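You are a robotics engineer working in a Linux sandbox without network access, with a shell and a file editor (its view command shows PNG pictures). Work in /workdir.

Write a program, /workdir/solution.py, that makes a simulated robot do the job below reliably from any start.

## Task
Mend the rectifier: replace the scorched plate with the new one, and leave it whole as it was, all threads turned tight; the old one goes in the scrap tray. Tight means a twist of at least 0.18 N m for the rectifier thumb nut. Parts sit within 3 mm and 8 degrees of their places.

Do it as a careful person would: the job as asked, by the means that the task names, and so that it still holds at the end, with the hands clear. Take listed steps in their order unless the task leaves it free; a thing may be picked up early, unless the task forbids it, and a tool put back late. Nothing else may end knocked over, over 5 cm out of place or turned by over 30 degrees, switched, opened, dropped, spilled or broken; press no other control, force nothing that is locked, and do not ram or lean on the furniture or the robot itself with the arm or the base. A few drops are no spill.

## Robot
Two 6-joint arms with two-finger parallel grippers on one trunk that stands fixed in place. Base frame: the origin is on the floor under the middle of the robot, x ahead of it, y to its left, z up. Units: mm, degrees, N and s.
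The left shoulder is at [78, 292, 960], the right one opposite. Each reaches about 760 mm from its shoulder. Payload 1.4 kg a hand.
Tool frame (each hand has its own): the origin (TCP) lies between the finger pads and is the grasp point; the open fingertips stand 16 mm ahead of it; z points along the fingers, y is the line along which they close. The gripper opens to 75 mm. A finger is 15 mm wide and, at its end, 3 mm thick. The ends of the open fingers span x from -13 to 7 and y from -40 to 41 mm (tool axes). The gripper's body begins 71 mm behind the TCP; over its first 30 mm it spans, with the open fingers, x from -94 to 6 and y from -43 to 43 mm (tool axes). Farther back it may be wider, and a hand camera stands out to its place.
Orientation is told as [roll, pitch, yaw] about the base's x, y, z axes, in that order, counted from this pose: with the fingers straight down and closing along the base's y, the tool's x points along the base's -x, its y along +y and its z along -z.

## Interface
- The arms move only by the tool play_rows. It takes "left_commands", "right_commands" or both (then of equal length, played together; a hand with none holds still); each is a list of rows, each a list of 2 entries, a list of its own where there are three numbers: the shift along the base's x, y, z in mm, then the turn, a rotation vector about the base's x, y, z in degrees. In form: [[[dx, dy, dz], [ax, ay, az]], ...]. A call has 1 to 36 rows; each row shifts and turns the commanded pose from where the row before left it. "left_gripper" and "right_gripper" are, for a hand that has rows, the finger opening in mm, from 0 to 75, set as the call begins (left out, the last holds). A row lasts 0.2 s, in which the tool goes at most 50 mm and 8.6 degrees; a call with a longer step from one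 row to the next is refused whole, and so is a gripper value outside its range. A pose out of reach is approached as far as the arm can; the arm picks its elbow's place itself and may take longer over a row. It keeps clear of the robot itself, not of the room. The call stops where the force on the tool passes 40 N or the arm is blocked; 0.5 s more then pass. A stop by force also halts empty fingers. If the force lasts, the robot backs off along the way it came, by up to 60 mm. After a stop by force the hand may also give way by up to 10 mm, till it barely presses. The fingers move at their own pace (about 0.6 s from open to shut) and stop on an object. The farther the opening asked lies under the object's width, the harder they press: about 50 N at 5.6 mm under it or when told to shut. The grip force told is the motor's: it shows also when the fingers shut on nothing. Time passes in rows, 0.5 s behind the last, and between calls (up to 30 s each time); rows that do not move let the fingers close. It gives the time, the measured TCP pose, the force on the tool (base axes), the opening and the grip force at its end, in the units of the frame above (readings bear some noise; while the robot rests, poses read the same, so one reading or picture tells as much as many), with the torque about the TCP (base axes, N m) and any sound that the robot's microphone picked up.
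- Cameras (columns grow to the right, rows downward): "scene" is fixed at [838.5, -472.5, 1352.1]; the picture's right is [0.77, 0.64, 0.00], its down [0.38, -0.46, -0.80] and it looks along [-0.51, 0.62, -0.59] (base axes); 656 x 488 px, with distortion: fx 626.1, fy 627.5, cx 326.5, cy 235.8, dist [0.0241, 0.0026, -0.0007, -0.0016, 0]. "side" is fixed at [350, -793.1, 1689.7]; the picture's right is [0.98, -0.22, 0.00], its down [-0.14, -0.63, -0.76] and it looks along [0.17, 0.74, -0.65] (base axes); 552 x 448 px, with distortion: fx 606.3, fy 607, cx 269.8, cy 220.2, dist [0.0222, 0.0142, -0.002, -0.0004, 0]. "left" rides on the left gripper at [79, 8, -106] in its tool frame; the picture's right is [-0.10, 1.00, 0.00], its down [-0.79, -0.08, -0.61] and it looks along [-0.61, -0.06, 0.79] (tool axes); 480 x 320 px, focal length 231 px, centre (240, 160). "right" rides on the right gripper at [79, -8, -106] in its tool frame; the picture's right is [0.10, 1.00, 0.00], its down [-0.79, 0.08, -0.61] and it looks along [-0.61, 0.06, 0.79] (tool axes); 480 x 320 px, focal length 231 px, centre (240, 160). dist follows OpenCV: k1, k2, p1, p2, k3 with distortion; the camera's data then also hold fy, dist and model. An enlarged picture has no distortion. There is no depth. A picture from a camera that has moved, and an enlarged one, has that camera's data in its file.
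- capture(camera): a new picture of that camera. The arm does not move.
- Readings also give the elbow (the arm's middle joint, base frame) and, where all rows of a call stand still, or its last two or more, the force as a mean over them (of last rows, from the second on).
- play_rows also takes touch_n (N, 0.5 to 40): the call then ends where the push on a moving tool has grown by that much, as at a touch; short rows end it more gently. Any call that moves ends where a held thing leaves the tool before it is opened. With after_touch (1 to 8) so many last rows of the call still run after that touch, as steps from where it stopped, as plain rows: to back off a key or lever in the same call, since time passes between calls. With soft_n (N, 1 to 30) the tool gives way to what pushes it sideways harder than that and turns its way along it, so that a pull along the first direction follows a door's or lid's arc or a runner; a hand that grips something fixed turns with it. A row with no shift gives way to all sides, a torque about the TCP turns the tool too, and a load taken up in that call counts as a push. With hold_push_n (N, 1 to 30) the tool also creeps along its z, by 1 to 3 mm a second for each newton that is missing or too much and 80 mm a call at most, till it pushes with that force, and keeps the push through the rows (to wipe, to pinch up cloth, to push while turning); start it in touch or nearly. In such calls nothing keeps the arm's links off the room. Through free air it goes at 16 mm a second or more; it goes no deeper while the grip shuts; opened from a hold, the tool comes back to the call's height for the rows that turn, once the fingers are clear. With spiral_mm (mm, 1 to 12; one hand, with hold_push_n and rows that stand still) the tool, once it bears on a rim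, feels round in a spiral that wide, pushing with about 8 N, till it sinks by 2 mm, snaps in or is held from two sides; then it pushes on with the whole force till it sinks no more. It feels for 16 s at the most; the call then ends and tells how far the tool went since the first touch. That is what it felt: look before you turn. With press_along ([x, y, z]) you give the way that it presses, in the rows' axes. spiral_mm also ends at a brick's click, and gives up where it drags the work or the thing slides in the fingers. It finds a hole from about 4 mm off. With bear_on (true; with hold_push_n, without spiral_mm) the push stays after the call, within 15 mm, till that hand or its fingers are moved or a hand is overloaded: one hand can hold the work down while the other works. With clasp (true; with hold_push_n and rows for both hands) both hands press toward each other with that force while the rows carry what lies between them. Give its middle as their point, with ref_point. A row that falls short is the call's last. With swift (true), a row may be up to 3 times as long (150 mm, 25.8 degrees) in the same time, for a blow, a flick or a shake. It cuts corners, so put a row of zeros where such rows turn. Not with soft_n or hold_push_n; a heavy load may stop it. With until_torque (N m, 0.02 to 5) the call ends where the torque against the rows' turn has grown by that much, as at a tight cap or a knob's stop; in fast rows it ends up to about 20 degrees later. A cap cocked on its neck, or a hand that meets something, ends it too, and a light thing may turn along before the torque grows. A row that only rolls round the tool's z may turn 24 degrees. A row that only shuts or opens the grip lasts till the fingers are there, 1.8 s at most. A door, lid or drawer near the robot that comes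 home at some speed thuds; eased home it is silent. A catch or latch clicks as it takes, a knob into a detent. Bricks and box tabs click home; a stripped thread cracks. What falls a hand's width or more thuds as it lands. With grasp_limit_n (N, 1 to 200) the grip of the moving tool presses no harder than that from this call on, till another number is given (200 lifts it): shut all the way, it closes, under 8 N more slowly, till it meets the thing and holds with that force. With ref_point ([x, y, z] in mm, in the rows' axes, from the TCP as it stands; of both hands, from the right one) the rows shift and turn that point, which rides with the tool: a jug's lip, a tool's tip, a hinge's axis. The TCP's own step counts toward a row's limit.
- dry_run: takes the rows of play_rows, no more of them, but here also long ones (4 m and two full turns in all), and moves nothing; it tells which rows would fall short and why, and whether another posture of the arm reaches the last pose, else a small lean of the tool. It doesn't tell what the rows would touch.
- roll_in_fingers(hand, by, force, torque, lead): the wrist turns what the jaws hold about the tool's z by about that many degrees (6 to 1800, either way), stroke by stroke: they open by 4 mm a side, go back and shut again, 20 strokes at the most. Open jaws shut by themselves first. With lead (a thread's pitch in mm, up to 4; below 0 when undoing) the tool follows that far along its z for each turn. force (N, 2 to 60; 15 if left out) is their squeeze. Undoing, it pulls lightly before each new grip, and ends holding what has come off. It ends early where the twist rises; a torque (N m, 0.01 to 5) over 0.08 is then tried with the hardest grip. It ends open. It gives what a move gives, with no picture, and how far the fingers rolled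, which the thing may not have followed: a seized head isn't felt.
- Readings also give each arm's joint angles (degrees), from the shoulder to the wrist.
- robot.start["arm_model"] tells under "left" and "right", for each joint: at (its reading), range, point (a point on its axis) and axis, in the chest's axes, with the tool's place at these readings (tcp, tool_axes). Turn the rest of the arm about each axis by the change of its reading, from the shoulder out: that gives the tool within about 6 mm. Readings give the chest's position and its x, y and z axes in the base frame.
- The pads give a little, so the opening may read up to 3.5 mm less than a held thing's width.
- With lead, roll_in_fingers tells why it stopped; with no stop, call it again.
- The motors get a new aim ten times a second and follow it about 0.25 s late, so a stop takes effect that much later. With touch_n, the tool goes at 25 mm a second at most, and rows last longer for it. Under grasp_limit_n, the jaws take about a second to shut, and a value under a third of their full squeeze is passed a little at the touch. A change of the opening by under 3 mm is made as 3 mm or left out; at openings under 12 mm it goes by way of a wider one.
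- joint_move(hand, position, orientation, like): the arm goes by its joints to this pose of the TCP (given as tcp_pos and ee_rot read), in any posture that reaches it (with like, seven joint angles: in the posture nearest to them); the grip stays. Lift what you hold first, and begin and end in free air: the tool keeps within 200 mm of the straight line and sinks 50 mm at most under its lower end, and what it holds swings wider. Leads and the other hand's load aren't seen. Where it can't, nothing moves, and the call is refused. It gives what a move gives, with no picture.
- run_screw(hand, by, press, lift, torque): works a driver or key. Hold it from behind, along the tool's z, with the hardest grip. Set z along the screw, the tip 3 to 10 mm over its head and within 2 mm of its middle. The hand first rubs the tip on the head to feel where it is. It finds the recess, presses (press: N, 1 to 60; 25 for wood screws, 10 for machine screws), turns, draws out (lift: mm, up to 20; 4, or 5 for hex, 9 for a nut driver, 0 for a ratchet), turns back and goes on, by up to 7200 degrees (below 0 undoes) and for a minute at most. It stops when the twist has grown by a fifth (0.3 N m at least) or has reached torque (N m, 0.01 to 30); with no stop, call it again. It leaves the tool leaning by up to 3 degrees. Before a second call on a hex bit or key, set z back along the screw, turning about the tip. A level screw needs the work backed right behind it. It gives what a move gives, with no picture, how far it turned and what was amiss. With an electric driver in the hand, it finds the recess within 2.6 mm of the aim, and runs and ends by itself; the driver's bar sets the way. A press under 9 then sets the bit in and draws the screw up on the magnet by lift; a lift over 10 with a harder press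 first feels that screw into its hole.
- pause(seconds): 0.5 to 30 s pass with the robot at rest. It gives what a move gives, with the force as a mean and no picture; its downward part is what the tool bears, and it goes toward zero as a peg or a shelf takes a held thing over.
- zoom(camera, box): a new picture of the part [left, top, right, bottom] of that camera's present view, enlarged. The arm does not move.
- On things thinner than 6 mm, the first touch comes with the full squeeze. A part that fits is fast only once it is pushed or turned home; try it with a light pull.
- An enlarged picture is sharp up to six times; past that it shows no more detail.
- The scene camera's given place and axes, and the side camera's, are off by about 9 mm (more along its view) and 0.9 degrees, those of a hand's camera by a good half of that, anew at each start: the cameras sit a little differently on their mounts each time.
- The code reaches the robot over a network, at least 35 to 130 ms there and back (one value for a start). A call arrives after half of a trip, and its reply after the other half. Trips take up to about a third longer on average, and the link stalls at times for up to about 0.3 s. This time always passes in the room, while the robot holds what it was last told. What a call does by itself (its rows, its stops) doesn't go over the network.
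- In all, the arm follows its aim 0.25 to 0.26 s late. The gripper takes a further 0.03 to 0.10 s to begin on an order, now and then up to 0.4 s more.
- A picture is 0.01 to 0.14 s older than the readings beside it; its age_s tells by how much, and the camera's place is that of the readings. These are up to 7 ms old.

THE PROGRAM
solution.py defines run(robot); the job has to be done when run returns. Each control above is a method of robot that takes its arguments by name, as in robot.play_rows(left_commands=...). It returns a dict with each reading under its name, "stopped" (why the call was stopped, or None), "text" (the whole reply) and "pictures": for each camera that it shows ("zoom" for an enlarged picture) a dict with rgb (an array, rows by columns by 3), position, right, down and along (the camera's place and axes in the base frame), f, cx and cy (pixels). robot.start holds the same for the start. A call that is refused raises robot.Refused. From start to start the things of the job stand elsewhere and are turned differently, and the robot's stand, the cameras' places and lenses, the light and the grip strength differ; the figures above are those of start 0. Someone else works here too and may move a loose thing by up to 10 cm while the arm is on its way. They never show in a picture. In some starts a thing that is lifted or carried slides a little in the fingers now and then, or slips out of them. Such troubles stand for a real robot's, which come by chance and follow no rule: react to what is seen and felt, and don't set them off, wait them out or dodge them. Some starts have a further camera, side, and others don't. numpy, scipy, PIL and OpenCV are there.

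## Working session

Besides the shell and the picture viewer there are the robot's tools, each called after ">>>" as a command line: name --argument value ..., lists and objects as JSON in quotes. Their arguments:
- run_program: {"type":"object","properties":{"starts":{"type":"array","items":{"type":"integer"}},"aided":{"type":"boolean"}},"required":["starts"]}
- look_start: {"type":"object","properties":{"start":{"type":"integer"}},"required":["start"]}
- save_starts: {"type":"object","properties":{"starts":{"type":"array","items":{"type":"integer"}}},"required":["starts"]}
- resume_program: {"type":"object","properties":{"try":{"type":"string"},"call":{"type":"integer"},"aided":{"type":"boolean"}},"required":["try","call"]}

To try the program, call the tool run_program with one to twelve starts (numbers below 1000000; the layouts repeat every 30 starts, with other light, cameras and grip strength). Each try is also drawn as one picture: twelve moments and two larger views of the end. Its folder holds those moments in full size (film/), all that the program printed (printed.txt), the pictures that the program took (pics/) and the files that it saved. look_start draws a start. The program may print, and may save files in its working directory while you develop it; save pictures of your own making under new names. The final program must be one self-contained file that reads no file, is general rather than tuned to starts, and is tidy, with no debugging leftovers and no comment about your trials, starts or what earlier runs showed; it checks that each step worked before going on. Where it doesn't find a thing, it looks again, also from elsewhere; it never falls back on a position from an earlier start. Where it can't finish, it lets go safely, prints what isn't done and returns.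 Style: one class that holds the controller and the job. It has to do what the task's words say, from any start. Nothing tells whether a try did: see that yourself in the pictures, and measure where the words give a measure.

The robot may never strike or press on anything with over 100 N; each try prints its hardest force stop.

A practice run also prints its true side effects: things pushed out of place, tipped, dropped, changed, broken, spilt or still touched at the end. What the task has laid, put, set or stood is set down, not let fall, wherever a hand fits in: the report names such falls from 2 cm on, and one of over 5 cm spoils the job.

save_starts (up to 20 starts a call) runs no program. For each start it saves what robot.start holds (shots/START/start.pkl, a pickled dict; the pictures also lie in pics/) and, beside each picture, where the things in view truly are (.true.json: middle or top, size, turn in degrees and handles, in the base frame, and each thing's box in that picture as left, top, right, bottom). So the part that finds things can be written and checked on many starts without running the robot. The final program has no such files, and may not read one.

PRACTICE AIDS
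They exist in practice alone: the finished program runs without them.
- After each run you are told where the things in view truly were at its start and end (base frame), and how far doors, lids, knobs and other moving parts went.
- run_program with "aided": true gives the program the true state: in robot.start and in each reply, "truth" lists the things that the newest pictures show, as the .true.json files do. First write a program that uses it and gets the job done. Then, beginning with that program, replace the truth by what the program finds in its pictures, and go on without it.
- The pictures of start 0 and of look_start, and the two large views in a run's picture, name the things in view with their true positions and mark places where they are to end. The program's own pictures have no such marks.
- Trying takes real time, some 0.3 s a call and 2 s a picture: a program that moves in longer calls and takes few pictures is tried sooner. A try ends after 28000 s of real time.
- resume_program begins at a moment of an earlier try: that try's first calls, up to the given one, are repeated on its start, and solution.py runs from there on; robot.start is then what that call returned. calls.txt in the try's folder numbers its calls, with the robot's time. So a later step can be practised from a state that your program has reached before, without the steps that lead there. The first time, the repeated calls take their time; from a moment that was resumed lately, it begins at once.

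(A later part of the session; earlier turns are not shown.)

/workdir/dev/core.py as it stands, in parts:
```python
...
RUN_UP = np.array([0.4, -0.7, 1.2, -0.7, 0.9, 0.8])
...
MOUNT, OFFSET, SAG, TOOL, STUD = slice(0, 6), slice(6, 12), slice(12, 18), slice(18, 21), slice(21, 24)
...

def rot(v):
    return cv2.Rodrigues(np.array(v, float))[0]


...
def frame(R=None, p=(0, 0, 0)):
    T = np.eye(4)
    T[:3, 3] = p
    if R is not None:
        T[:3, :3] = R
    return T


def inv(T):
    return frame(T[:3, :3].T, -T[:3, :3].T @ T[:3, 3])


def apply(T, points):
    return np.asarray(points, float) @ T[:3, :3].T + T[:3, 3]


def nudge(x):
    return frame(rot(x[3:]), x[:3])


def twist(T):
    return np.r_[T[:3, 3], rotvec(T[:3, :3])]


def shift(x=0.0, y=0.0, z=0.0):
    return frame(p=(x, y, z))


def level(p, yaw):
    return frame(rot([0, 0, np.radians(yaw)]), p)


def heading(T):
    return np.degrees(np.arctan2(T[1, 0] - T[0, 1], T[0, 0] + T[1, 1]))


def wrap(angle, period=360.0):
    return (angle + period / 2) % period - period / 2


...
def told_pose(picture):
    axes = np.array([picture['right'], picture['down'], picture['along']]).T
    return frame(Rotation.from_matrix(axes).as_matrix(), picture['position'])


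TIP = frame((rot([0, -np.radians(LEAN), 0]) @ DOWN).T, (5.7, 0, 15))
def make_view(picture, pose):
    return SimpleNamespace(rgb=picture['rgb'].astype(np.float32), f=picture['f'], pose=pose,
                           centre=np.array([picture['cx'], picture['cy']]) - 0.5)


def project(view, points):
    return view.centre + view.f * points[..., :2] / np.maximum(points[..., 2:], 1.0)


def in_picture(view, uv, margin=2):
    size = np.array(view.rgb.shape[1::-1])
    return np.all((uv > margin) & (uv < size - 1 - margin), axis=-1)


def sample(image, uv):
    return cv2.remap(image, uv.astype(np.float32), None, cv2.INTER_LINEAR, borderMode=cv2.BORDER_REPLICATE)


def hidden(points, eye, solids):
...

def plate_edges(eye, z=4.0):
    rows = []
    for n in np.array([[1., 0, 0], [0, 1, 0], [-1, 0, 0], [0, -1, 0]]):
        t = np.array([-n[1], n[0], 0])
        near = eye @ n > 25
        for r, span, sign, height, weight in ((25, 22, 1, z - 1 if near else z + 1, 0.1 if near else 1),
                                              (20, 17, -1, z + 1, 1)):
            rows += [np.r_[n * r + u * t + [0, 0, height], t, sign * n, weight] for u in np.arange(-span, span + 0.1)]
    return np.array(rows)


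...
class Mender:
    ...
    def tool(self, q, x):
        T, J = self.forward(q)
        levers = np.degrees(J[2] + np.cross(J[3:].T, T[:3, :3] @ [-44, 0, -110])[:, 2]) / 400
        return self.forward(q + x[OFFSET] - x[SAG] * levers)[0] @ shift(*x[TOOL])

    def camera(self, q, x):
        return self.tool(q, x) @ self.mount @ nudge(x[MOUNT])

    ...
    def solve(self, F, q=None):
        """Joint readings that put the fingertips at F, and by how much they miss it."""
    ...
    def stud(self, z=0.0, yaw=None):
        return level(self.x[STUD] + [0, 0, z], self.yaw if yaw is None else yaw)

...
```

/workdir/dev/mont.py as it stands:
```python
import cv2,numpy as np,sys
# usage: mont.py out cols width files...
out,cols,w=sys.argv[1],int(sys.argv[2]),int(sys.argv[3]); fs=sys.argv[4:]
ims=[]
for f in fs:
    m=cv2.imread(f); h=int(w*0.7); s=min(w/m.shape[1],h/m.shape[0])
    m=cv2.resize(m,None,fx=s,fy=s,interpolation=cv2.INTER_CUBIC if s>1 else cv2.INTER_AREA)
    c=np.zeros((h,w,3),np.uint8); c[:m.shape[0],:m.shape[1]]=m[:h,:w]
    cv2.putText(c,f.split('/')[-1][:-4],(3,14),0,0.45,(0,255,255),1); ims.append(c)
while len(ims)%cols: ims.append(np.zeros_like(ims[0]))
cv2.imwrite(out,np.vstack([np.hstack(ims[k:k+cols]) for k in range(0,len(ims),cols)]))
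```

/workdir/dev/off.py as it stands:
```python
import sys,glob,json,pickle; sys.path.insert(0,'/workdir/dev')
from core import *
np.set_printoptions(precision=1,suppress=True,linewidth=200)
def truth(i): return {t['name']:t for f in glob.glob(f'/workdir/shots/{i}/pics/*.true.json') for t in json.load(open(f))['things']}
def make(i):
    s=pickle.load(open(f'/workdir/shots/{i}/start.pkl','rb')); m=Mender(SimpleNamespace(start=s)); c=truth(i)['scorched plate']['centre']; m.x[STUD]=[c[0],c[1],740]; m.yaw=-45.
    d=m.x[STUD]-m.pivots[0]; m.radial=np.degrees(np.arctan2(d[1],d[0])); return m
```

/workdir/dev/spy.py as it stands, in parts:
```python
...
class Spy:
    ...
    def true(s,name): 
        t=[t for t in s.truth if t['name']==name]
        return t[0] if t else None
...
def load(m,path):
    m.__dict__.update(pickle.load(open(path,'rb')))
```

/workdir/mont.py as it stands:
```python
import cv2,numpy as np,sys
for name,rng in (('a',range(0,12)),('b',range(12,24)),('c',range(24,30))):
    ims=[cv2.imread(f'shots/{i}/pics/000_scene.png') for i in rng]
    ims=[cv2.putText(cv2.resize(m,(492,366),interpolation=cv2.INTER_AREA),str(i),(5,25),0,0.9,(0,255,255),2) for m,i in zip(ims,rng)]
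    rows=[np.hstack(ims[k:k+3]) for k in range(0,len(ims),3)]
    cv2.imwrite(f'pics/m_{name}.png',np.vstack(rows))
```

View /workdir/tmp/a.png

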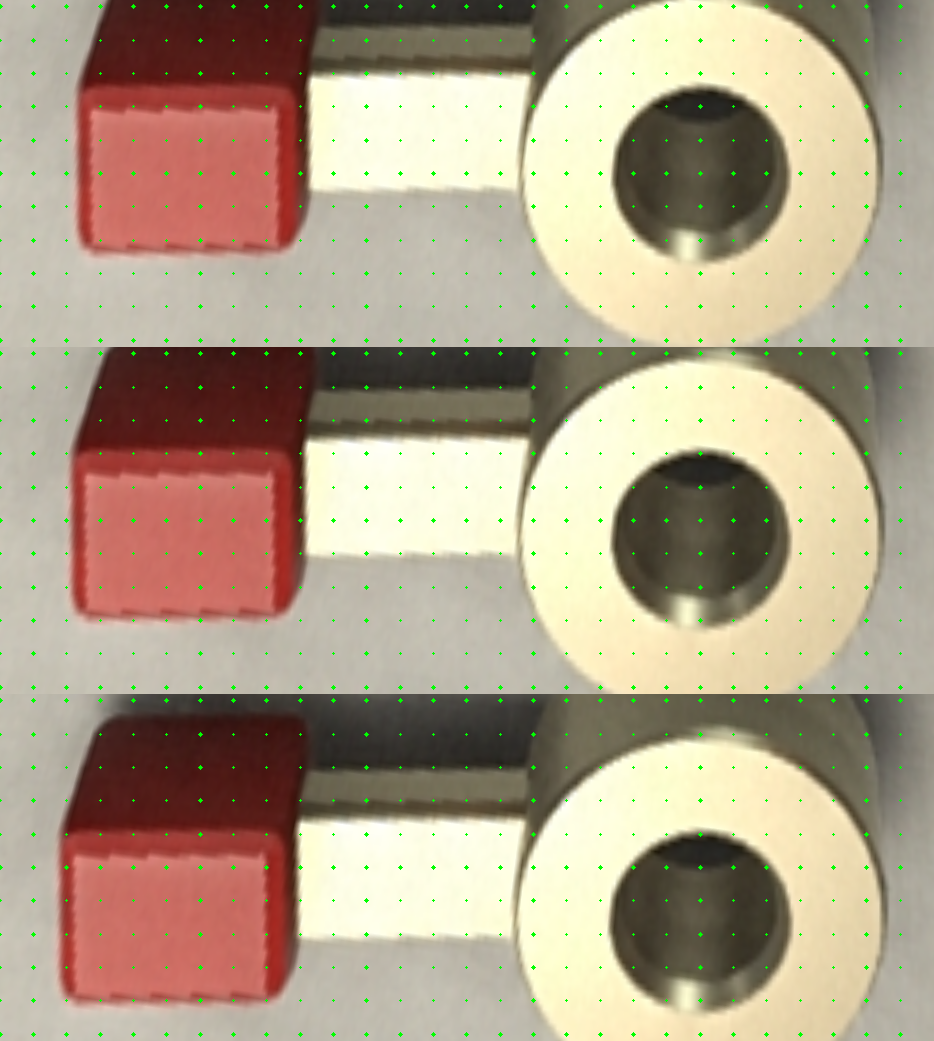

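```bash
cd /workdir
python3 - <<'E'
import sys; sys.path.insert(0,'dev')
from off import *
for i in range(0,30):
    m=make(i); s=m.robot.start
    print(i,s['left_tcp_pos'],s['left_ee_rot'],s['right_tcp_pos'],m.x[STUD][:2],round(m.radial),list(s['pictures']))
m=make(3)
for i in (3,12,16):
    m=make(i); F=m.stud(141)@shift(-4); q=m.solve(F)[0]
    print(i,q,(inv(F)@m.tool(q+RUN_UP,m.x)@TIP)[:3,3],m.solve(F@shift(z=-10))[0]-q)
E
python3 dev/mont.py tmp/a.png 4 360 $(for i in 0 1 3 5 9 12 15 16 20 22 25 28; do ls shots/$i/pics/*left.png; done)
```

```text
0 [282.5, 179.7, 1019.2] [0.5, -0.2, -0.6] [264.0, -71.6, 1020.4] [548. 138.] -18 ['scene', 'right', 'left', 'side']
1 [336.7, 208.9, 985.9] [0.4, -0.3, -0.4] [261.6, -80.0, 985.7] [513. 103.] -24 ['scene', 'right', 'left', 'side']
2 [293.4, 262.1, 986.0] [-0.7, 0.0, -0.3] [269.9, -4.6, 987.4] [513. 173.] -16 ['scene', 'right', 'left', 'side']
3 [282.8, 276.6, 985.5] [0.1, -0.1, -0.4] [271.2, 14.8, 986.2] [477. 209.] -12 ['scene', 'right', 'left', 'side']
4 [336.1, 210.1, 986.2] [0.5, -0.3, -0.4] [259.3, -78.9, 985.8] [513. 103.] -24 ['scene', 'right', 'left', 'side']
5 [281.8, 178.6, 1027.1] [-0.3, 0.1, -0.5] [268.0, -39.9, 986.3] [477. 138.] -21 ['scene', 'right', 'left', 'side']
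6 [294.6, 261.8, 985.6] [-0.7, 0.1, -0.1] [268.2, -28.4, 986.4] [513. 173.] -16 ['scene', 'right', 'left', 'side']
7 [295.4, 264.5, 985.4] [0.4, -0.1, -0.2] [268.9, -24.3, 986.5] [513. 173.] -16 ['scene', 'right', 'left', 'side']
8 [281.9, 181.3, 1020.3] [0.5, -0.3, -0.7] [265.0, -68.5, 1010.1] [548. 138.] -18 ['scene', 'right', 'left', 'side']
9 [314.9, 237.7, 985.8] [-0.5, 0.0, -0.2] [268.1, -35.0, 986.0] [513. 173.] -16 ['scene', 'right', 'left', 'side']
10 [291.7, 164.0, 985.6] [0.2, -0.4, -0.5] [312.7, -115.1, 986.0] [477.  67.] -29 ['scene', 'right', 'left', 'side']
11 [287.8, 169.2, 985.8] [0.0, 0.0, -0.5] [265.0, -59.0, 986.2] [513. 103.] -23 ['scene', 'right', 'left', 'side']
12 [295.9, 150.1, 986.5] [-0.8, 0.1, -0.7] [305.0, -130.1, 985.7] [513.  32.] -31 ['scene', 'right', 'left', 'side']
13 [301.6, 252.9, 985.6] [0.9, 1.1, -0.4] [269.8, 14.7, 986.1] [477. 209.] -12 ['scene', 'right', 'left', 'side']
14 [323.9, 225.0, 986.1] [-0.5, 0.0, -0.4] [261.9, -54.9, 986.2] [442. 103.] -27 ['scene', 'right', 'left', 'side']
15 [284.1, 273.8, 985.9] [-0.7, -0.2, -0.1] [270.0, -11.5, 987.3] [548. 209.] -11 ['scene', 'right', 'left', 'side']
16 [289.7, 165.5, 986.0] [0.0, -0.1, -0.7] [313.5, -111.7, 987.0] [407.  67.] -34 ['scene', 'right', 'left', 'side']
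17 [294.3, 153.4, 986.3] [-0.5, 0.2, -0.5] [265.4, -58.3, 986.2] [407.  67.] -34 ['scene', 'right', 'left', 'side']
18 [289.1, 271.2, 985.4] [0.5, -0.1, -0.4] [265.4, -58.0, 1009.3] [477. 138.] -21 ['scene', 'right', 'left', 'side']
19 [292.5, 158.2, 985.4] [-0.5, 0.5, -0.4] [300.4, -141.2, 986.4] [442.  32.] -35 ['scene', 'right', 'left', 'side']
20 [275.8, 281.0, 984.7] [-0.6, 0.3, -0.1] [269.3, -24.1, 986.3] [477. 209.] -12 ['scene', 'right', 'left', 'side']
21 [296.9, 151.6, 986.0] [-0.2, -0.1, -0.5] [312.8, -107.3, 985.8] [513.  32.] -31 ['scene', 'right', 'left', 'side']
22 [284.3, 268.8, 986.9] [-0.5, 0.9, -0.3] [270.2, -14.5, 987.4] [548. 209.] -11 ['scene', 'right', 'left', 'side']
23 [298.6, 335.1, 984.6] [0.2, 0.2, -0.8] [269.5, -14.3, 986.9] [477. 209.] -12 ['scene', 'right', 'left', 'side']
24 [336.7, 268.9, 985.9] [0.5, -0.1, -0.3] [258.5, -83.4, 985.8] [442. 103.] -27 ['scene', 'right', 'left', 'side']
25 [271.1, 196.7, 1026.8] [0.4, -0.1, -0.4] [262.7, -74.9, 985.9] [442. 103.] -27 ['scene', 'right', 'left', 'side']
26 [279.3, 185.5, 1007.3] [0.4, -0.3, -0.5] [264.0, -73.1, 985.5] [477. 138.] -21 ['scene', 'right', 'left', 'side']
27 [327.3, 217.9, 985.6] [0.7, 1.0, -0.2] [312.9, -113.7, 986.2] [407.  67.] -34 ['scene', 'right', 'left', 'side']
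28 [327.2, 219.1, 986.0] [-0.6, 0.2, -0.4] [269.0, -25.1, 986.5] [477. 138.] -21 ['scene', 'right', 'left', 'side']
29 [337.8, 313.4, 986.6] [0.4, -0.1, -0.7] [268.5, -30.4, 986.6] [477. 209.] -12 ['scene', 'right', 'left', 'side']
3 [ 10.9  27.2  88.2  46.8  78.9 -32.5] [-2.  -2.1 -0.6] [-0.   0.5  1.6 -2.1 -0.  -0. ]
12 [ 30.1  52.7  45.5  61.3  84.9 -14.1] [-0.7 -1.7  0.5] [-0.  -0.2  2.7 -2.5 -0.  -0. ]
16 [ 33.3  24.1  93.2  42.1  86.  -11. ] [-2.5 -1.3 -0.7] [-0.   0.6  1.5 -2.1 -0.  -0. ]
```

View /workdir/tmp/a.png

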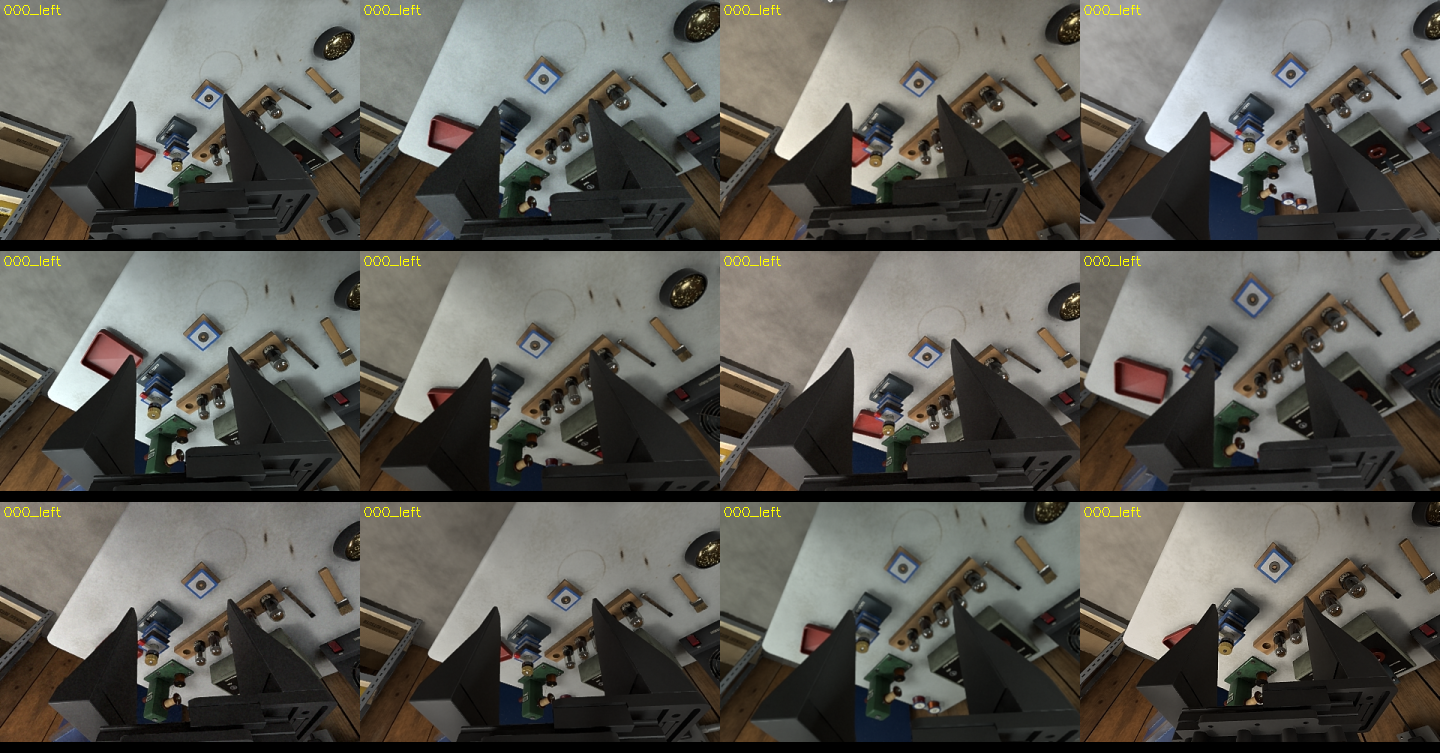

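```bash
cd /workdir && mkdir -p src && python3 - <<'E'
s=open('dev/core.py').read()
geo=s[s.index('def rot(v)'):s.index('def plate_edges')]
open('src/a_geometry.py','w').write('''"""Replace the scorched plate of a rectifier stack, with the left arm and its hand camera."""
from itertools import product
from types import SimpleNamespace

import cv2
import numpy as np
from scipy.spatial.transform import Rotation

JOINTS = [0, 1, 3, 4, 5, 6]
FRICTION = np.array([0.35, 1.2, 0.8, 0.7, 0.8, 0.7])
RUN_UP = np.array([0.4, -0.7, 1.2, -0.7, 0.9, 0.8])
LEAN = 20.0
DOWN = np.diag([-1.0, 1.0, -1.0])
MOUNT, OFFSET, SAG, TOOL, STUD = slice(0, 6), slice(6, 12), slice(12, 18), slice(18, 21), slice(21, 24)
BLUE, RED = (-1, 0, 1), (1, -1, 0)
BENCH = 740.0
STUD_TIP = 137.0
HOVER = 150.0


'''+geo.rstrip()+'\n\n\n')
E
cat > src/b_vision.py <<'E'
def circle(radius, z, eye=None):
    """Edge points as rows of place, outward normal and weight; with an eye, only those facing it."""
    angles = np.linspace(0, 2 * np.pi, int(5 * radius) + 12, endpoint=False)
    n = np.c_[np.cos(angles), np.sin(angles), 0 * angles]
    rows = np.c_[radius * n + [0, 0, z], n, np.ones(len(n))]
    return rows if eye is None else rows[n @ eye > radius + 0.15 * np.hypot(*eye[:2])]


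def line(middle, normal, half, weight=1.0):
    along = np.cross([0, 0, 1], normal)
    return np.array([np.r_[middle + u * along, normal, weight] for u in np.linspace(-half, half, 45)[::1 + 3 * (half < 9)]])


def outline(thing, eye):
    """The edges that a thing shows to an eye, both in the thing's own frame."""
    sides = np.array([[1., 0, 0], [0, 1, 0], [-1, 0, 0], [0, -1, 0]])
    if thing.shape == 'tray':
        return np.vstack([line(n * 57 + [0, 0, 2], n, 45) if eye @ n > 57 else line(n * 58 + [0, 0, 21], n, 45)
                          for n in sides])
    if thing.shape == 'plate':
        edges = [line(n * 25 + [0, 0, 3], n, 22, 0.1) if eye @ n > 25 else line(n * 25 + [0, 0, 5], n, 22) for n in sides]
        edges += [line(n * 20 + [0, 0, 5], -n, 17) for n in sides] if thing.tint else [circle(10.6, 8), circle(5.2, 8)]
        return np.vstack(edges)
    edges = [circle(thing.radius - 0.4, thing.height), circle(thing.radius, 0.4, eye), circle(thing.hole, thing.height)]
    if thing.shape == 'lug':
        for n in sides[::2]:
            edges += [line(n * 4.7 + [0, -31, 7.7], n, 5), line(n * 3.4 + [0, -17.5, 5.4], n, 5)]
    return np.vstack(edges)


def visible(thing, X, solids):
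    eye = inv(X)[:3, 3]
    edges = outline(thing, eye)
    return edges[~hidden(edges[:, :3], eye, solids)]


def contrast(rgb, tint):
    image = rgb @ np.float32(tint) if tint else 100 * np.log(rgb + 12)
    return np.atleast_3d(cv2.GaussianBlur(image, (0, 0), 0.8))


def top_view(view, X, z, half, step):
    """The level plane at height z of the frame X, as if seen from straight above."""
    grid = step * np.arange(-int(half / step), int(half / step) + 1)
    x, y = np.meshgrid(grid, grid)
    uv = project(view, apply(inv(view.pose) @ X, np.stack([x, y, 0 * x + z], -1)))
    return sample(view.rgb, uv), in_picture(view, uv), np.stack([x, y], -1)


def search(view, thing, X, half, turns=(0,), solids=(), avoid=()):
    """The best match of the thing's edges within half mm of the pose X: its score and its pose."""
    eye = apply(inv(X), view.pose[:3, 3])
    step = max(thing.span / 45, np.linalg.norm(eye) / view.f)
    rim = int(1.5 * thing.span / step) + 3
    rgb, seen, grid = top_view(view, X, thing.height, half + rim * step, step)
    image = contrast(rgb, thing.tint)
    slope = np.gradient(image, axis=1) + 1j * np.gradient(image, axis=0)
    power = 1 if thing.tint else 2
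    field = (slope ** power).sum(2) / ((abs(slope) ** power).sum(2) + 3.0 ** power) * seen
    field = np.float32(np.dstack([field.real, field.imag]))
    grid = grid[rim:-rim, rim:-rim]
    free = np.ones(grid.shape[:2], bool)
    for point, radius in avoid:
        free &= np.linalg.norm(grid - apply(inv(X), point)[:2], axis=-1) > radius
    best = (-1.0, X)
    for turn in turns:
        spin = level((0, 0, 0), turn)
        edges = visible(thing, inv(view.pose) @ X @ spin, solids)
        points, normals = apply(spin, edges[:, :3]), apply(spin, edges[:, 3:6]) @ [1, 1j, 0]
        flat = eye + (points - eye) * ((thing.height - eye[2]) / (points[:, 2:] - eye[2]))
        column, row = np.clip(np.round(flat[:, :2] / step).astype(int) + rim, 0, 2 * rim).T
        pattern = np.zeros((2 * rim + 1,) * 2, complex)
        np.add.at(pattern, (row, column), (-normals) ** power / len(edges))
        scores = free * cv2.matchTemplate(field, np.float32(np.dstack([pattern.real, pattern.imag])), cv2.TM_CCORR)
        if scores.max() > best[0]:
            best = (scores.max(), X @ shift(*grid.reshape(-1, 2)[scores.argmax()]) @ spin)
    return best


def fit(view, thing, X, spread, solids=()):
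    """Refine the pose X on the edges nearby: the share of edges met, the pose and its information matrix."""
    image = contrast(view.rgb, thing.tint)
    bias, noise = (0.3, 0.8) if thing.tint else (0.0, 1.5)
    X = X0 = inv(view.pose) @ X
    H = belief = np.diag(1 / np.array(spread, float) ** 2)
    for reach in (8, 6, 4, 3, 2.5, 2.5):
        edges = visible(thing, X, solids)
        points, normals, weight = edges[:, :3], edges[:, 3:6], edges[:, 6]
        uv = project(view, apply(X, points))
        tangent = project(view, apply(X, points + 0.1 * np.cross([0, 0, 1], normals))) - uv
        n = np.c_[-tangent[:, 1], tangent[:, 0]] / (np.linalg.norm(tangent, axis=1)[:, None] + 1e-9)
        steps = np.arange(-reach - 1.5, reach + 1.6, 0.5)
        profile = np.atleast_3d(sample(image, uv[:, None] + steps[:, None] * n[:, None]))
        slope = profile[:, :-4] - profile[:, 4:]
        slope = slope[..., 0] if thing.tint else np.linalg.norm(slope, axis=2)
        k, i = slope[:, 1:-1].argmax(1) + 1, np.arange(len(points))
        a, b, c = slope[i, k - 1], slope[i, k], slope[i, k + 1]
        good = (b > 11) & (b >= a) & (b >= c) & in_picture(view, uv, 4)
        found = uv + (steps[k + 2] + 0.25 * (a - c) / np.minimum(a - 2 * b + c, -1e-6) + bias)[:, None] * n
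        for _ in range(4):
            C = apply(X, points)
            r = np.sum((found - project(view, C)) * n, axis=1)
            g = np.c_[n, -np.sum(n * C[:, :2], axis=1) / C[:, 2]] * (view.f / C[:, 2:]) @ X[:3, :3]
            J = np.hstack([g, np.cross(points, g)])
            w = weight * good / (1 + (4 * r / reach / noise) ** 2) ** 2 / noise ** 2
            H = J.T @ (w[:, None] * J) + belief
            X = X @ nudge(np.linalg.solve(H, J.T @ (w * r) - belief @ twist(inv(X0) @ X)))
    return np.sum(weight * good * (abs(r) < 1.4)) / weight.sum(), view.pose @ X, H


def finger_apex(view, guess, px):
    grey = cv2.GaussianBlur(view.rgb.mean(2), (0, 0), 0.7)
    u, v = np.meshgrid(np.arange(-14, 14, 0.07), np.arange(-14, 10, 0.07))
    uv = guess + px * np.stack([u, v], -1)
    patch = sample(grey, uv)
    dark = patch < (np.percentile(patch, 1) + np.median(patch[:len(patch) // 3])) / 2
    _, labels, stats, _ = cv2.connectedComponentsWithStats(dark.astype(np.uint8))
    if len(stats) < 2:
        return guess
    finger = uv[labels == 1 + stats[1:, cv2.CC_STAT_AREA].argmax()]
    top = finger[:, 1].min()
    return np.array([finger[finger[:, 1] < top + 1.5 * px, 0].mean(), top])


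def make_thing(name, shape, radius, foot=0.0, height=8.0, hole=5.2, grip=2.0, tint=None):
    """A thing's sizes; foot is the height of its seat above the bench, grip that of the fingertips on it."""
    lug = shape == 'lug'
    return SimpleNamespace(name=name, shape=shape, radius=radius, foot=foot, height=height, hole=hole, tint=tint,
                           width=49 if lug else 2 * radius, span=30 if lug else radius, place=None,
                           grip=shift(-4, -13.5 * lug, grip), period={'ring': 0, 'lug': 360}.get(shape, 90))


def make_stack():
    plates = [make_thing('plate', 'plate', 25, foot, grip=1.5, tint=BLUE) for foot in (40, 56, 72, 88)]
    spacers = [make_thing('spacer', 'ring', 8, foot, hole=5.8, grip=2.8) for foot in (48, 64, 80)]
    return sorted(plates + spacers, key=lambda part: part.foot) + [
        make_thing('red lug', 'lug', 11, 96), make_thing('insulator', 'ring', 12, 104),
        make_thing('pressure ring', 'ring', 14, 112), make_thing('thumb nut', 'ring', 12.7, 120, 14, 3.65, 5.0)]


def covering(parts, foot):
    """The stud and the parts on it that hide something of a part whose foot is that high."""
    solids = [((0, 0), 4.3, 8, STUD_TIP - foot)]
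    for part in parts:
        low = part.foot - foot
        if low > 0:
            solids.append(((0, 0), min(part.radius, 11 if part.shape == 'plate' else 14) + 0.5, low, low + part.height))
        if low > 0 and part.shape == 'lug':
            solids += [((0, -20), (4, 12), low + 2, low + 6), ((0, -32), (6, 7), low, low + 8)]
    return solids + [((0, 0), 11.5, 4, 7.5)] * (foot % 16 == 8 and foot < 96)


E
cat > dev/lib.py <<'E'
import glob,json,pickle,time
for _f in sorted(glob.glob('/workdir/src/[a-z]_*.py')): exec(compile(open(_f).read(),_f,'exec'))
np.set_printoptions(precision=1,suppress=True,linewidth=200)
def truth(i): return {t['name']:t for f in glob.glob(f'/workdir/shots/{i}/pics/*.true.json') for t in json.load(open(f))['things']}
def start(i): return pickle.load(open(f'/workdir/shots/{i}/start.pkl','rb'))
def draw(view,thing,X,solids=(),im=None,k=1):
    if im is None: im=cv2.resize(view.rgb.astype(np.uint8)[...,::-1],None,fx=k,fy=k,interpolation=cv2.INTER_CUBIC).copy()
    C=inv(view.pose)@X
    for u in project(view,apply(C,visible(thing,C,solids)[:,:3])): cv2.circle(im,tuple(int(round(c)) for c in (u+.5)*k-.5),0 if k==1 else 1,(0,255,0),-1)
    return im
E
cat > tmp/t.py <<'E'
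import sys; sys.path.insert(0,'/workdir/dev')
from lib import *
S=make_stack(); top=S[6]; tray=make_thing('tray','tray',58,height=21,tint=RED)
for i in range(30):
    s=start(i); T=truth(i); out=f'{i:2d}'
    for cam in ('scene','side'):
        v=make_view(s['pictures'][cam],told_pose(s['pictures'][cam])); t0=time.time()
        for thing,z,name,sol in((top,88,'scorched plate',covering(S,88)),(top,16,'new plate',()),(tray,0,'scrap',())):
            sc,X=search(v,thing,shift(480,120,740+z),260,np.arange(0,90,7.5),sol)
            c=T[name].get('centre') or T[name]['top']; e=np.hypot(*(X[:2,3]-c[:2])); 
            out+=' | %.2f %3.0f %3.0f%s'%(sc,e,wrap(heading(X)-T[name]['yaw'],90),'*' if e>40 else ' ')
        out+='   '
    print(out,'%.1f'%(time.time()-t0))
E
python3 tmp/t.py
```

```text
 0 | 0.67   4   0  | 0.81   6   0  | 0.47   4  -1     | 0.60 120  -8* | 0.79   5   0  | 0.67   6  -1     0.6
 1 | 0.59  25   0  | 0.77  24   0  | 0.49  17  10     | 0.62  11   0  | 0.75  12   0  | 0.63  15   2     0.5
 2 | 0.67  21   0  | 0.82  15   0  | 0.41  21   2     | 0.71  15   0  | 0.40  96   0* | 0.54  25   2     0.6
 3 | 0.55  85   0* | 0.55  26   0  | 0.61  20  -2     | 0.65   8   0  | 0.40  93   0* | 0.72  10  -2     0.5
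 4 | 0.67   8   0  | 0.86   8   0  | 0.41  10   3     | 0.64  19   0  | 0.36  49   0* | 0.53  17   3     0.6
 5 | 0.61 103   0* | 0.76  11   0  | 0.65  12  -4     | 0.66   9   0  | 0.77   9   0  | 0.55   7  -4     0.8
 6 | 0.61  95   0* | 0.62  22   0  | 0.55   4  -0     | 0.66   5   0  | 0.79   5   0  | 0.59   7  -0     0.7
 7 | 0.60   5   0  | 0.78   5   0  | 0.46  10  -6     | 0.57 124   0* | 0.72  27   0  | 0.73  28   2     0.4
 8 | 0.59  18   0  | 0.78  20   0  | 0.65  19  -2     | 0.63  18   0  | 0.83  15   0  | 0.60  19  -2     0.4
 9 | 0.67  28   0  | 0.85  24   0  | 0.62  30  -2     | 0.56  58   0* | 0.68  33   0  | 0.73  24  -2     1.0
10 | 0.59 104  -8* | 0.74  11   0  | 0.72   6   0     | 0.70  12   0  | 0.66  13   0  | 0.44  12  -7     0.6
11 | 0.59  31   0  | 0.35  31   0  | 0.52  22   2     | 0.64   3   0  | 0.82   5   0  | 0.56   7   2     0.6
12 | 0.61  31   0  | 0.50 125   0* | 0.41  27  -4     | 0.66   8   0  | 0.75   9   0  | 0.63   7  -4     0.4
13 | 0.67   7   0  | 0.85   6   0  | 0.51   2   1     | 0.69  10   0  | 0.77  10   0  | 0.64  10   1     0.4
14 | 0.68  25   0  | 0.70  25   0  | 0.61  18   2     | 0.68   3   0  | 0.45  65   0* | 0.42  18   2     0.6
15 | 0.51  28  15  | 0.62  23   0  | 0.50  23  -4     | 0.62  10   0  | 0.77  12   0  | 0.69   8  -4     0.4
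16 | 0.63  27   0  | 0.73  33   0  | 0.46  20   6     | 0.45 118  -8* | 0.62   5   0  | 0.48   5  -1     0.8
17 | 0.58  31   0  | 0.75  36   0  | 0.50  27   5     | 0.75   0   0  | 0.80   3   0  | 0.53   9  -2     0.8
18 | 0.79  21   0  | 0.85  24   0  | 0.54  21   0     | 0.60  16   0  | 0.78  15   0  | 0.67  14   0     0.5
19 | 0.60  83   0* | 0.73  28   0  | 0.76  23  -2     | 0.61  20   0  | 0.55  77   0* | 0.51  17  -2     0.5
20 | 0.62  51   0* | 0.55  52   0* | 0.63  42   2*    | 0.64   8   0  | 0.78   8   0  | 0.58   9   2     0.8
21 | 0.66  14   0  | 0.80  19   0  | 0.43   7   2     | 0.67  11   0  | 0.48  18   0  | 0.65  12   2     0.6
22 | 0.72  16   0  | 0.85  13   0  | 0.34  26   2     | 0.61  11   0  | 0.79  14   0  | 0.59   4   2     0.8
23 | 0.72  14   0  | 0.81  18   0  | 0.47  15  -0     | 0.59   7   0  | 0.62  11   0  | 0.78   7  -0     0.4
24 | 0.50 113  -8* | 0.68  13   0  | 0.52  21  -1     | 0.56  10   0  | 0.60  11   0  | 0.70  12  -1     0.4
25 | 0.63  13   0  | 0.73  14   0  | 0.43  12   2     | 0.67   9   0  | 0.64   8   0  | 0.66  10   2     0.5
26 | 0.71  23   0  | 0.79  22   0  | 0.56  23  -2     | 0.58  23   0  | 0.72  21   0  | 0.69  22  -2     0.4
27 | 0.56   8   0  | 0.71  10   0  | 0.47   4  -4     | 0.74   8   0  | 0.54   9   0  | 0.60   5   4     0.7
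28 | 0.73   9   0  | 0.84   8   0  | 0.61  16  -0     | 0.49   7   0  | 0.65   7   0  | 0.82   8  -0     0.2
29 | 0.58  26  -8  | 0.61  31  -8  | 0.78  17  -2     | 0.64   2   0  | 0.54  72   0* | 0.65   5  -2     0.5
```

```bash
cd /workdir && cat > tmp/t.py <<'E'
import sys; sys.path.insert(0,'/workdir/dev')
from off import *
from itertools import product
HAND=np.array([*product((-94,-69,-44,-19,6),(-55,-28,0,28,55),(-71,)),*product((40,60,80,100),(-17,8,33),(-88,-125)),*[(x,y,z) for y in(-40,0,40) for x,z in((6,16),(-7,16),(-29,-13),(-50,-42),(6,-13),(6,-42))]],float)
def need(m,F,mar=10):
    P=apply(inv(m.stud())@F@inv(TIP),HAND); r=np.hypot(*P[:,:2].T)
    top=np.select([r<5+14+mar,r<40+mar,np.all(abs(P[:,:2])<np.array([50,40])+mar,1)],[137+5,80+5,32+5],-100)
    top=np.maximum(top,np.where(P[:,2]>-1e9,np.where(HAND[:,0]>30,30,-100),0))
    return (top-P[:,2]).max()
for i in range(30):
    m=make(i); t=truth(i)['scrap']; c=np.array(t['top']); d=c-m.pivots[0]; rad=np.degrees(np.arctan2(d[1],d[0])); S=apply(inv(m.stud()),c)
    out=[]
    for tilt in (0,8,16,24,32):
        ok=[]
        for turn in range(-60,61,10):
            X=level(c+[0,0,3+25*np.sin(np.radians(tilt))],rad+turn)@frame(rot([0,-np.radians(tilt),0])); F=X@shift(-4,0,1.5)
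            q,e=m.solve(F); q2,e2=m.solve(shift(z=40)@F)
            if e<1 and e2<1 and need(m,F)<0: ok.append((turn,round(q2[2])))
        if ok: out.append(f'tilt {tilt}: {ok[0]}..{ok[-1]} n{len(ok)} best j4 {max(o[1] for o in ok)}')
        if len(out)==2: break
    print(i,S[:2].round(),round(np.hypot(*d[:2])),round(rad),out)
E
python3 tmp/t.py
```

```text
0 [160. -57.] 643 -29 []
1 [138. -84.] 605 -36 ['tilt 8: (0, 29)..(10, 27) n2 best j4 29', 'tilt 16: (0, 59)..(40, 38) n5 best j4 59']
2 [173.  44.] 644 -20 []
3 [129. -18.] 532 -22 ['tilt 0: (10, 59)..(60, 44) n6 best j4 59', 'tilt 8: (10, 76)..(60, 55) n6 best j4 76']
4 [147. -72.] 616 -35 ['tilt 16: (0, 52)..(30, 39) n4 best j4 52']
5 [168. -30.] 597 -30 ['tilt 8: (10, 38)..(20, 33) n2 best j4 38', 'tilt 16: (-50, 28)..(50, 28) n6 best j4 62']
6 [158.  35.] 627 -20 ['tilt 16: (20, 38)..(30, 25) n2 best j4 38']
7 [141.  27.] 609 -20 ['tilt 16: (30, 46)..(40, 34) n2 best j4 46']
8 [172.  21.] 679 -23 []
9 [  37. -115.] 462 -30 ['tilt 0: (-40, 86)..(60, 81) n11 best j4 90', 'tilt 8: (-40, 95)..(60, 87) n11 best j4 102']
10 [153. -10.] 624 -34 ['tilt 16: (20, 40)..(30, 30) n2 best j4 40']
11 [177. -38.] 652 -32 []
12 [144. -64.] 657 -39 []
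13 [174. -10.] 577 -23 ['tilt 8: (-50, 25)..(40, 39) n5 best j4 54', 'tilt 16: (-60, 30)..(60, 30) n8 best j4 72']
14 [180. -83.] 591 -40 ['tilt 8: (-30, 33)..(30, 33) n7 best j4 45', 'tilt 16: (-50, 36)..(50, 36) n7 best j4 66']
15 [162.  36.] 653 -16 []
16 [179. -84.] 589 -45 ['tilt 8: (-30, 36)..(30, 36) n7 best j4 46', 'tilt 16: (-50, 38)..(50, 38) n7 best j4 67']
17 [142. -56.] 553 -42 ['tilt 0: (-50, 28)..(50, 28) n6 best j4 45', 'tilt 8: (-60, 40)..(60, 40) n7 best j4 67']
18 [139.  -2.] 577 -27 ['tilt 8: (-50, 25)..(50, 25) n5 best j4 51', 'tilt 16: (-60, 30)..(60, 30) n7 best j4 70']
19 [175. -33.] 637 -41 []
20 [173. -15.] 574 -23 ['tilt 8: (-50, 30)..(50, 30) n6 best j4 55', 'tilt 16: (-60, 34)..(60, 34) n8 best j4 73']
21 [141. -76.] 653 -40 []
22 [139. -50.] 595 -22 ['tilt 8: (0, 41)..(30, 27) n4 best j4 41', 'tilt 16: (0, 64)..(50, 31) n6 best j4 64']
23 [159.  19.] 575 -19 ['tilt 8: (-50, 28)..(50, 28) n5 best j4 52', 'tilt 16: (-60, 32)..(60, 32) n7 best j4 70']
24 [165. -47.] 581 -37 ['tilt 8: (10, 51)..(40, 35) n4 best j4 51', 'tilt 16: (-50, 45)..(50, 45) n6 best j4 70']
25 [164. -54.] 579 -37 ['tilt 8: (10, 53)..(40, 38) n4 best j4 53', 'tilt 16: (-60, 27)..(60, 27) n8 best j4 71']
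26 [155. -60.] 577 -33 ['tilt 8: (0, 55)..(50, 25) n6 best j4 55', 'tilt 16: (-60, 30)..(60, 30) n8 best j4 73']
27 [176. -63.] 586 -43 ['tilt 8: (-40, 28)..(40, 28) n8 best j4 48', 'tilt 16: (-50, 41)..(50, 41) n6 best j4 68']
28 [168. -33.] 595 -31 ['tilt 8: (10, 40)..(30, 27) n3 best j4 40', 'tilt 16: (-50, 30)..(50, 30) n6 best j4 63']
29 [180. -56.] 567 -27 ['tilt 0: (-20, 27)..(20, 27) n5 best j4 32', 'tilt 8: (-50, 38)..(50, 38) n10 best j4 60']
```

```bash
cd /workdir && cat > tmp/t.py <<'E'
import sys; sys.path.insert(0,'/workdir/dev')
from off import *
from itertools import product
print(make(0).limits.T)
HAND=np.array([*product((-94,-69,-44,-19,6),(-55,-28,0,28,55),(-71,)),*[(x,y,z) for y in(-17,8,33) for x,z in((30,-100),(62,-118),(79,-106),(96,-93),(110,-111),(95,-125))],*[(x,y,z) for y in(-40,0,40) for x,z in((6,16),(-7,16),(-29,-13),(-50,-42),(6,-13),(6,-42))]],float)
def need(m,F,mar=10):
    P=apply(inv(m.stud())@F@inv(TIP),HAND); r=np.hypot(*P[:,:2].T)
    top=np.select([r<5+14+mar,r<36+mar,np.all(abs(P[:,:2])<np.array([50,40])+mar,1)],[137+5,64+5,26+8],-100)
    top=np.maximum(top,np.where(HAND[:,0]>25,26,-100))
    return (top-P[:,2]).max()
for back in (0,12):
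  print('back',back)
  for i in (0,2,6,7,8,10,11,12,15,19,21):
    m=make(i); t=truth(i)['scrap']; c=np.array(t['top']); d=c-m.pivots[0]; rad=np.degrees(np.arctan2(d[1],d[0])); S=apply(inv(m.stud()),c); T=level(c,t['yaw'])
    out=[]
    for tilt in (8,14,20,26):
        ok=[]
        for turn,dx,dy in product(range(-30,51,10),(-18,-9,0,9,18),(-18,-9,0,9,18)):
            X=level(apply(T,[dx,dy,16]),rad+turn)@frame(rot([0,-np.radians(tilt),0])); F=X@shift(-4-back,0,1.5)
            if abs(apply(inv(T)@X,list(product((-25,25),(-25,25),(4,))))[:,:2]).max()>46 or need(m,F)>0: continue
            if np.hypot(*(X[:2,3]-m.pivots[0][:2]))>np.hypot(*d[:2])-6: continue
            q2,e2=m.solve(shift(z=20)@F)
            if e2<1: ok.append((round(q2[2]),turn,dx,dy))
        if ok: out.append(f'tilt {tilt}: n{len(ok)} best {max(ok)}')
    print(i,S[:2].round(),round(np.hypot(*d[:2])),round(rad),t['yaw'],out)
E
time python3 tmp/t.py
```

```text
[[-146.  -86.   25.  -86.    4. -116.]
 [ 171.  116.  173.   86.  176.  116.]]
back 0
0 [160. -57.] 643 -29 -44.0 ['tilt 14: n7 best (42, -10, -18, -18)', 'tilt 20: n16 best (60, -10, -18, -18)', 'tilt 26: n17 best (72, -10, -18, -18)']
2 [173.  44.] 644 -20 -9.0 ['tilt 14: n1 best (31, 10, -18, -18)', 'tilt 20: n7 best (54, 10, -18, -18)', 'tilt 26: n7 best (64, 20, -18, -9)']
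6 [158.  35.] 627 -20 -22.0 ['tilt 14: n5 best (40, 20, -9, 0)', 'tilt 20: n8 best (58, 20, -9, 0)', 'tilt 26: n10 best (70, 20, -9, -9)']
7 [141.  27.] 609 -20 -32.0 ['tilt 8: n4 best (38, 10, -9, -9)', 'tilt 14: n8 best (55, 20, -9, -9)', 'tilt 20: n11 best (68, 20, -9, -9)', 'tilt 26: n11 best (78, 20, -9, 0)']
8 [172.  21.] 679 -23 -50.0 ['tilt 26: n2 best (38, 20, -9, -9)']
10 [153. -10.] 624 -34 -8.0 ['tilt 8: n2 best (32, 20, -18, 18)', 'tilt 14: n16 best (54, 20, -18, 18)', 'tilt 20: n18 best (68, 20, -18, 18)', 'tilt 26: n20 best (78, 20, -18, 18)']
11 [177. -38.] 652 -32 -69.0 ['tilt 20: n5 best (48, 10, -9, -9)', 'tilt 26: n8 best (63, 10, -9, -9)']
12 [144. -64.] 657 -39 -11.0 ['tilt 20: n9 best (44, 10, -9, 9)', 'tilt 26: n19 best (60, 20, -18, 9)']
15 [162.  36.] 653 -16 -34.0 ['tilt 20: n3 best (40, 20, -9, -9)', 'tilt 26: n6 best (57, 20, -9, -9)']
19 [175. -33.] 637 -41 -73.0 ['tilt 14: n2 best (33, 20, -9, -9)', 'tilt 20: n6 best (54, 20, -9, -9)', 'tilt 26: n8 best (67, 20, -9, -9)']
21 [141. -76.] 653 -40 -39.0 ['tilt 14: n4 best (28, 0, -18, 9)', 'tilt 20: n15 best (52, 0, -18, 9)', 'tilt 26: n23 best (66, 0, -18, 0)']
back 12
0 [160. -57.] 643 -29 -44.0 ['tilt 14: n13 best (51, -10, -18, -18)', 'tilt 20: n19 best (66, -10, -18, -18)']
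2 [173.  44.] 644 -20 -9.0 ['tilt 14: n4 best (43, 10, -18, -18)', 'tilt 20: n9 best (60, 10, -18, -18)']
6 [158.  35.] 627 -20 -22.0 ['tilt 8: n1 best (29, 10, -9, -9)', 'tilt 14: n8 best (50, 20, -9, 9)', 'tilt 20: n10 best (64, 20, -9, 9)']
7 [141.  27.] 609 -20 -32.0 ['tilt 8: n7 best (48, 10, -9, -9)', 'tilt 14: n12 best (61, 20, -9, -9)', 'tilt 20: n12 best (73, 20, -9, -9)']
8 [172.  21.] 679 -23 -50.0 []
10 [153. -10.] 624 -34 -8.0 ['tilt 8: n10 best (44, 20, -18, 18)', 'tilt 14: n19 best (61, 20, -18, 18)', 'tilt 20: n21 best (73, 20, -18, 18)']
11 [177. -38.] 652 -32 -69.0 ['tilt 14: n3 best (35, 10, -9, -9)', 'tilt 20: n6 best (55, 10, -9, -9)']
12 [144. -64.] 657 -39 -11.0 ['tilt 14: n2 best (31, 0, -9, 9)', 'tilt 20: n15 best (54, 0, -9, 9)']
15 [162.  36.] 653 -16 -34.0 ['tilt 14: n1 best (32, 10, -9, -9)', 'tilt 20: n5 best (54, 10, -9, -9)']
19 [175. -33.] 637 -41 -73.0 ['tilt 14: n4 best (44, 20, -9, -9)', 'tilt 20: n6 best (60, 20, -9, -9)']
21 [141. -76.] 653 -40 -39.0 ['tilt 14: n12 best (42, 0, -18, 18)', 'tilt 20: n18 best (60, 0, -18, 18)']
real	0m18.664s
user	0m18.644s
sys	0m0.112s
```

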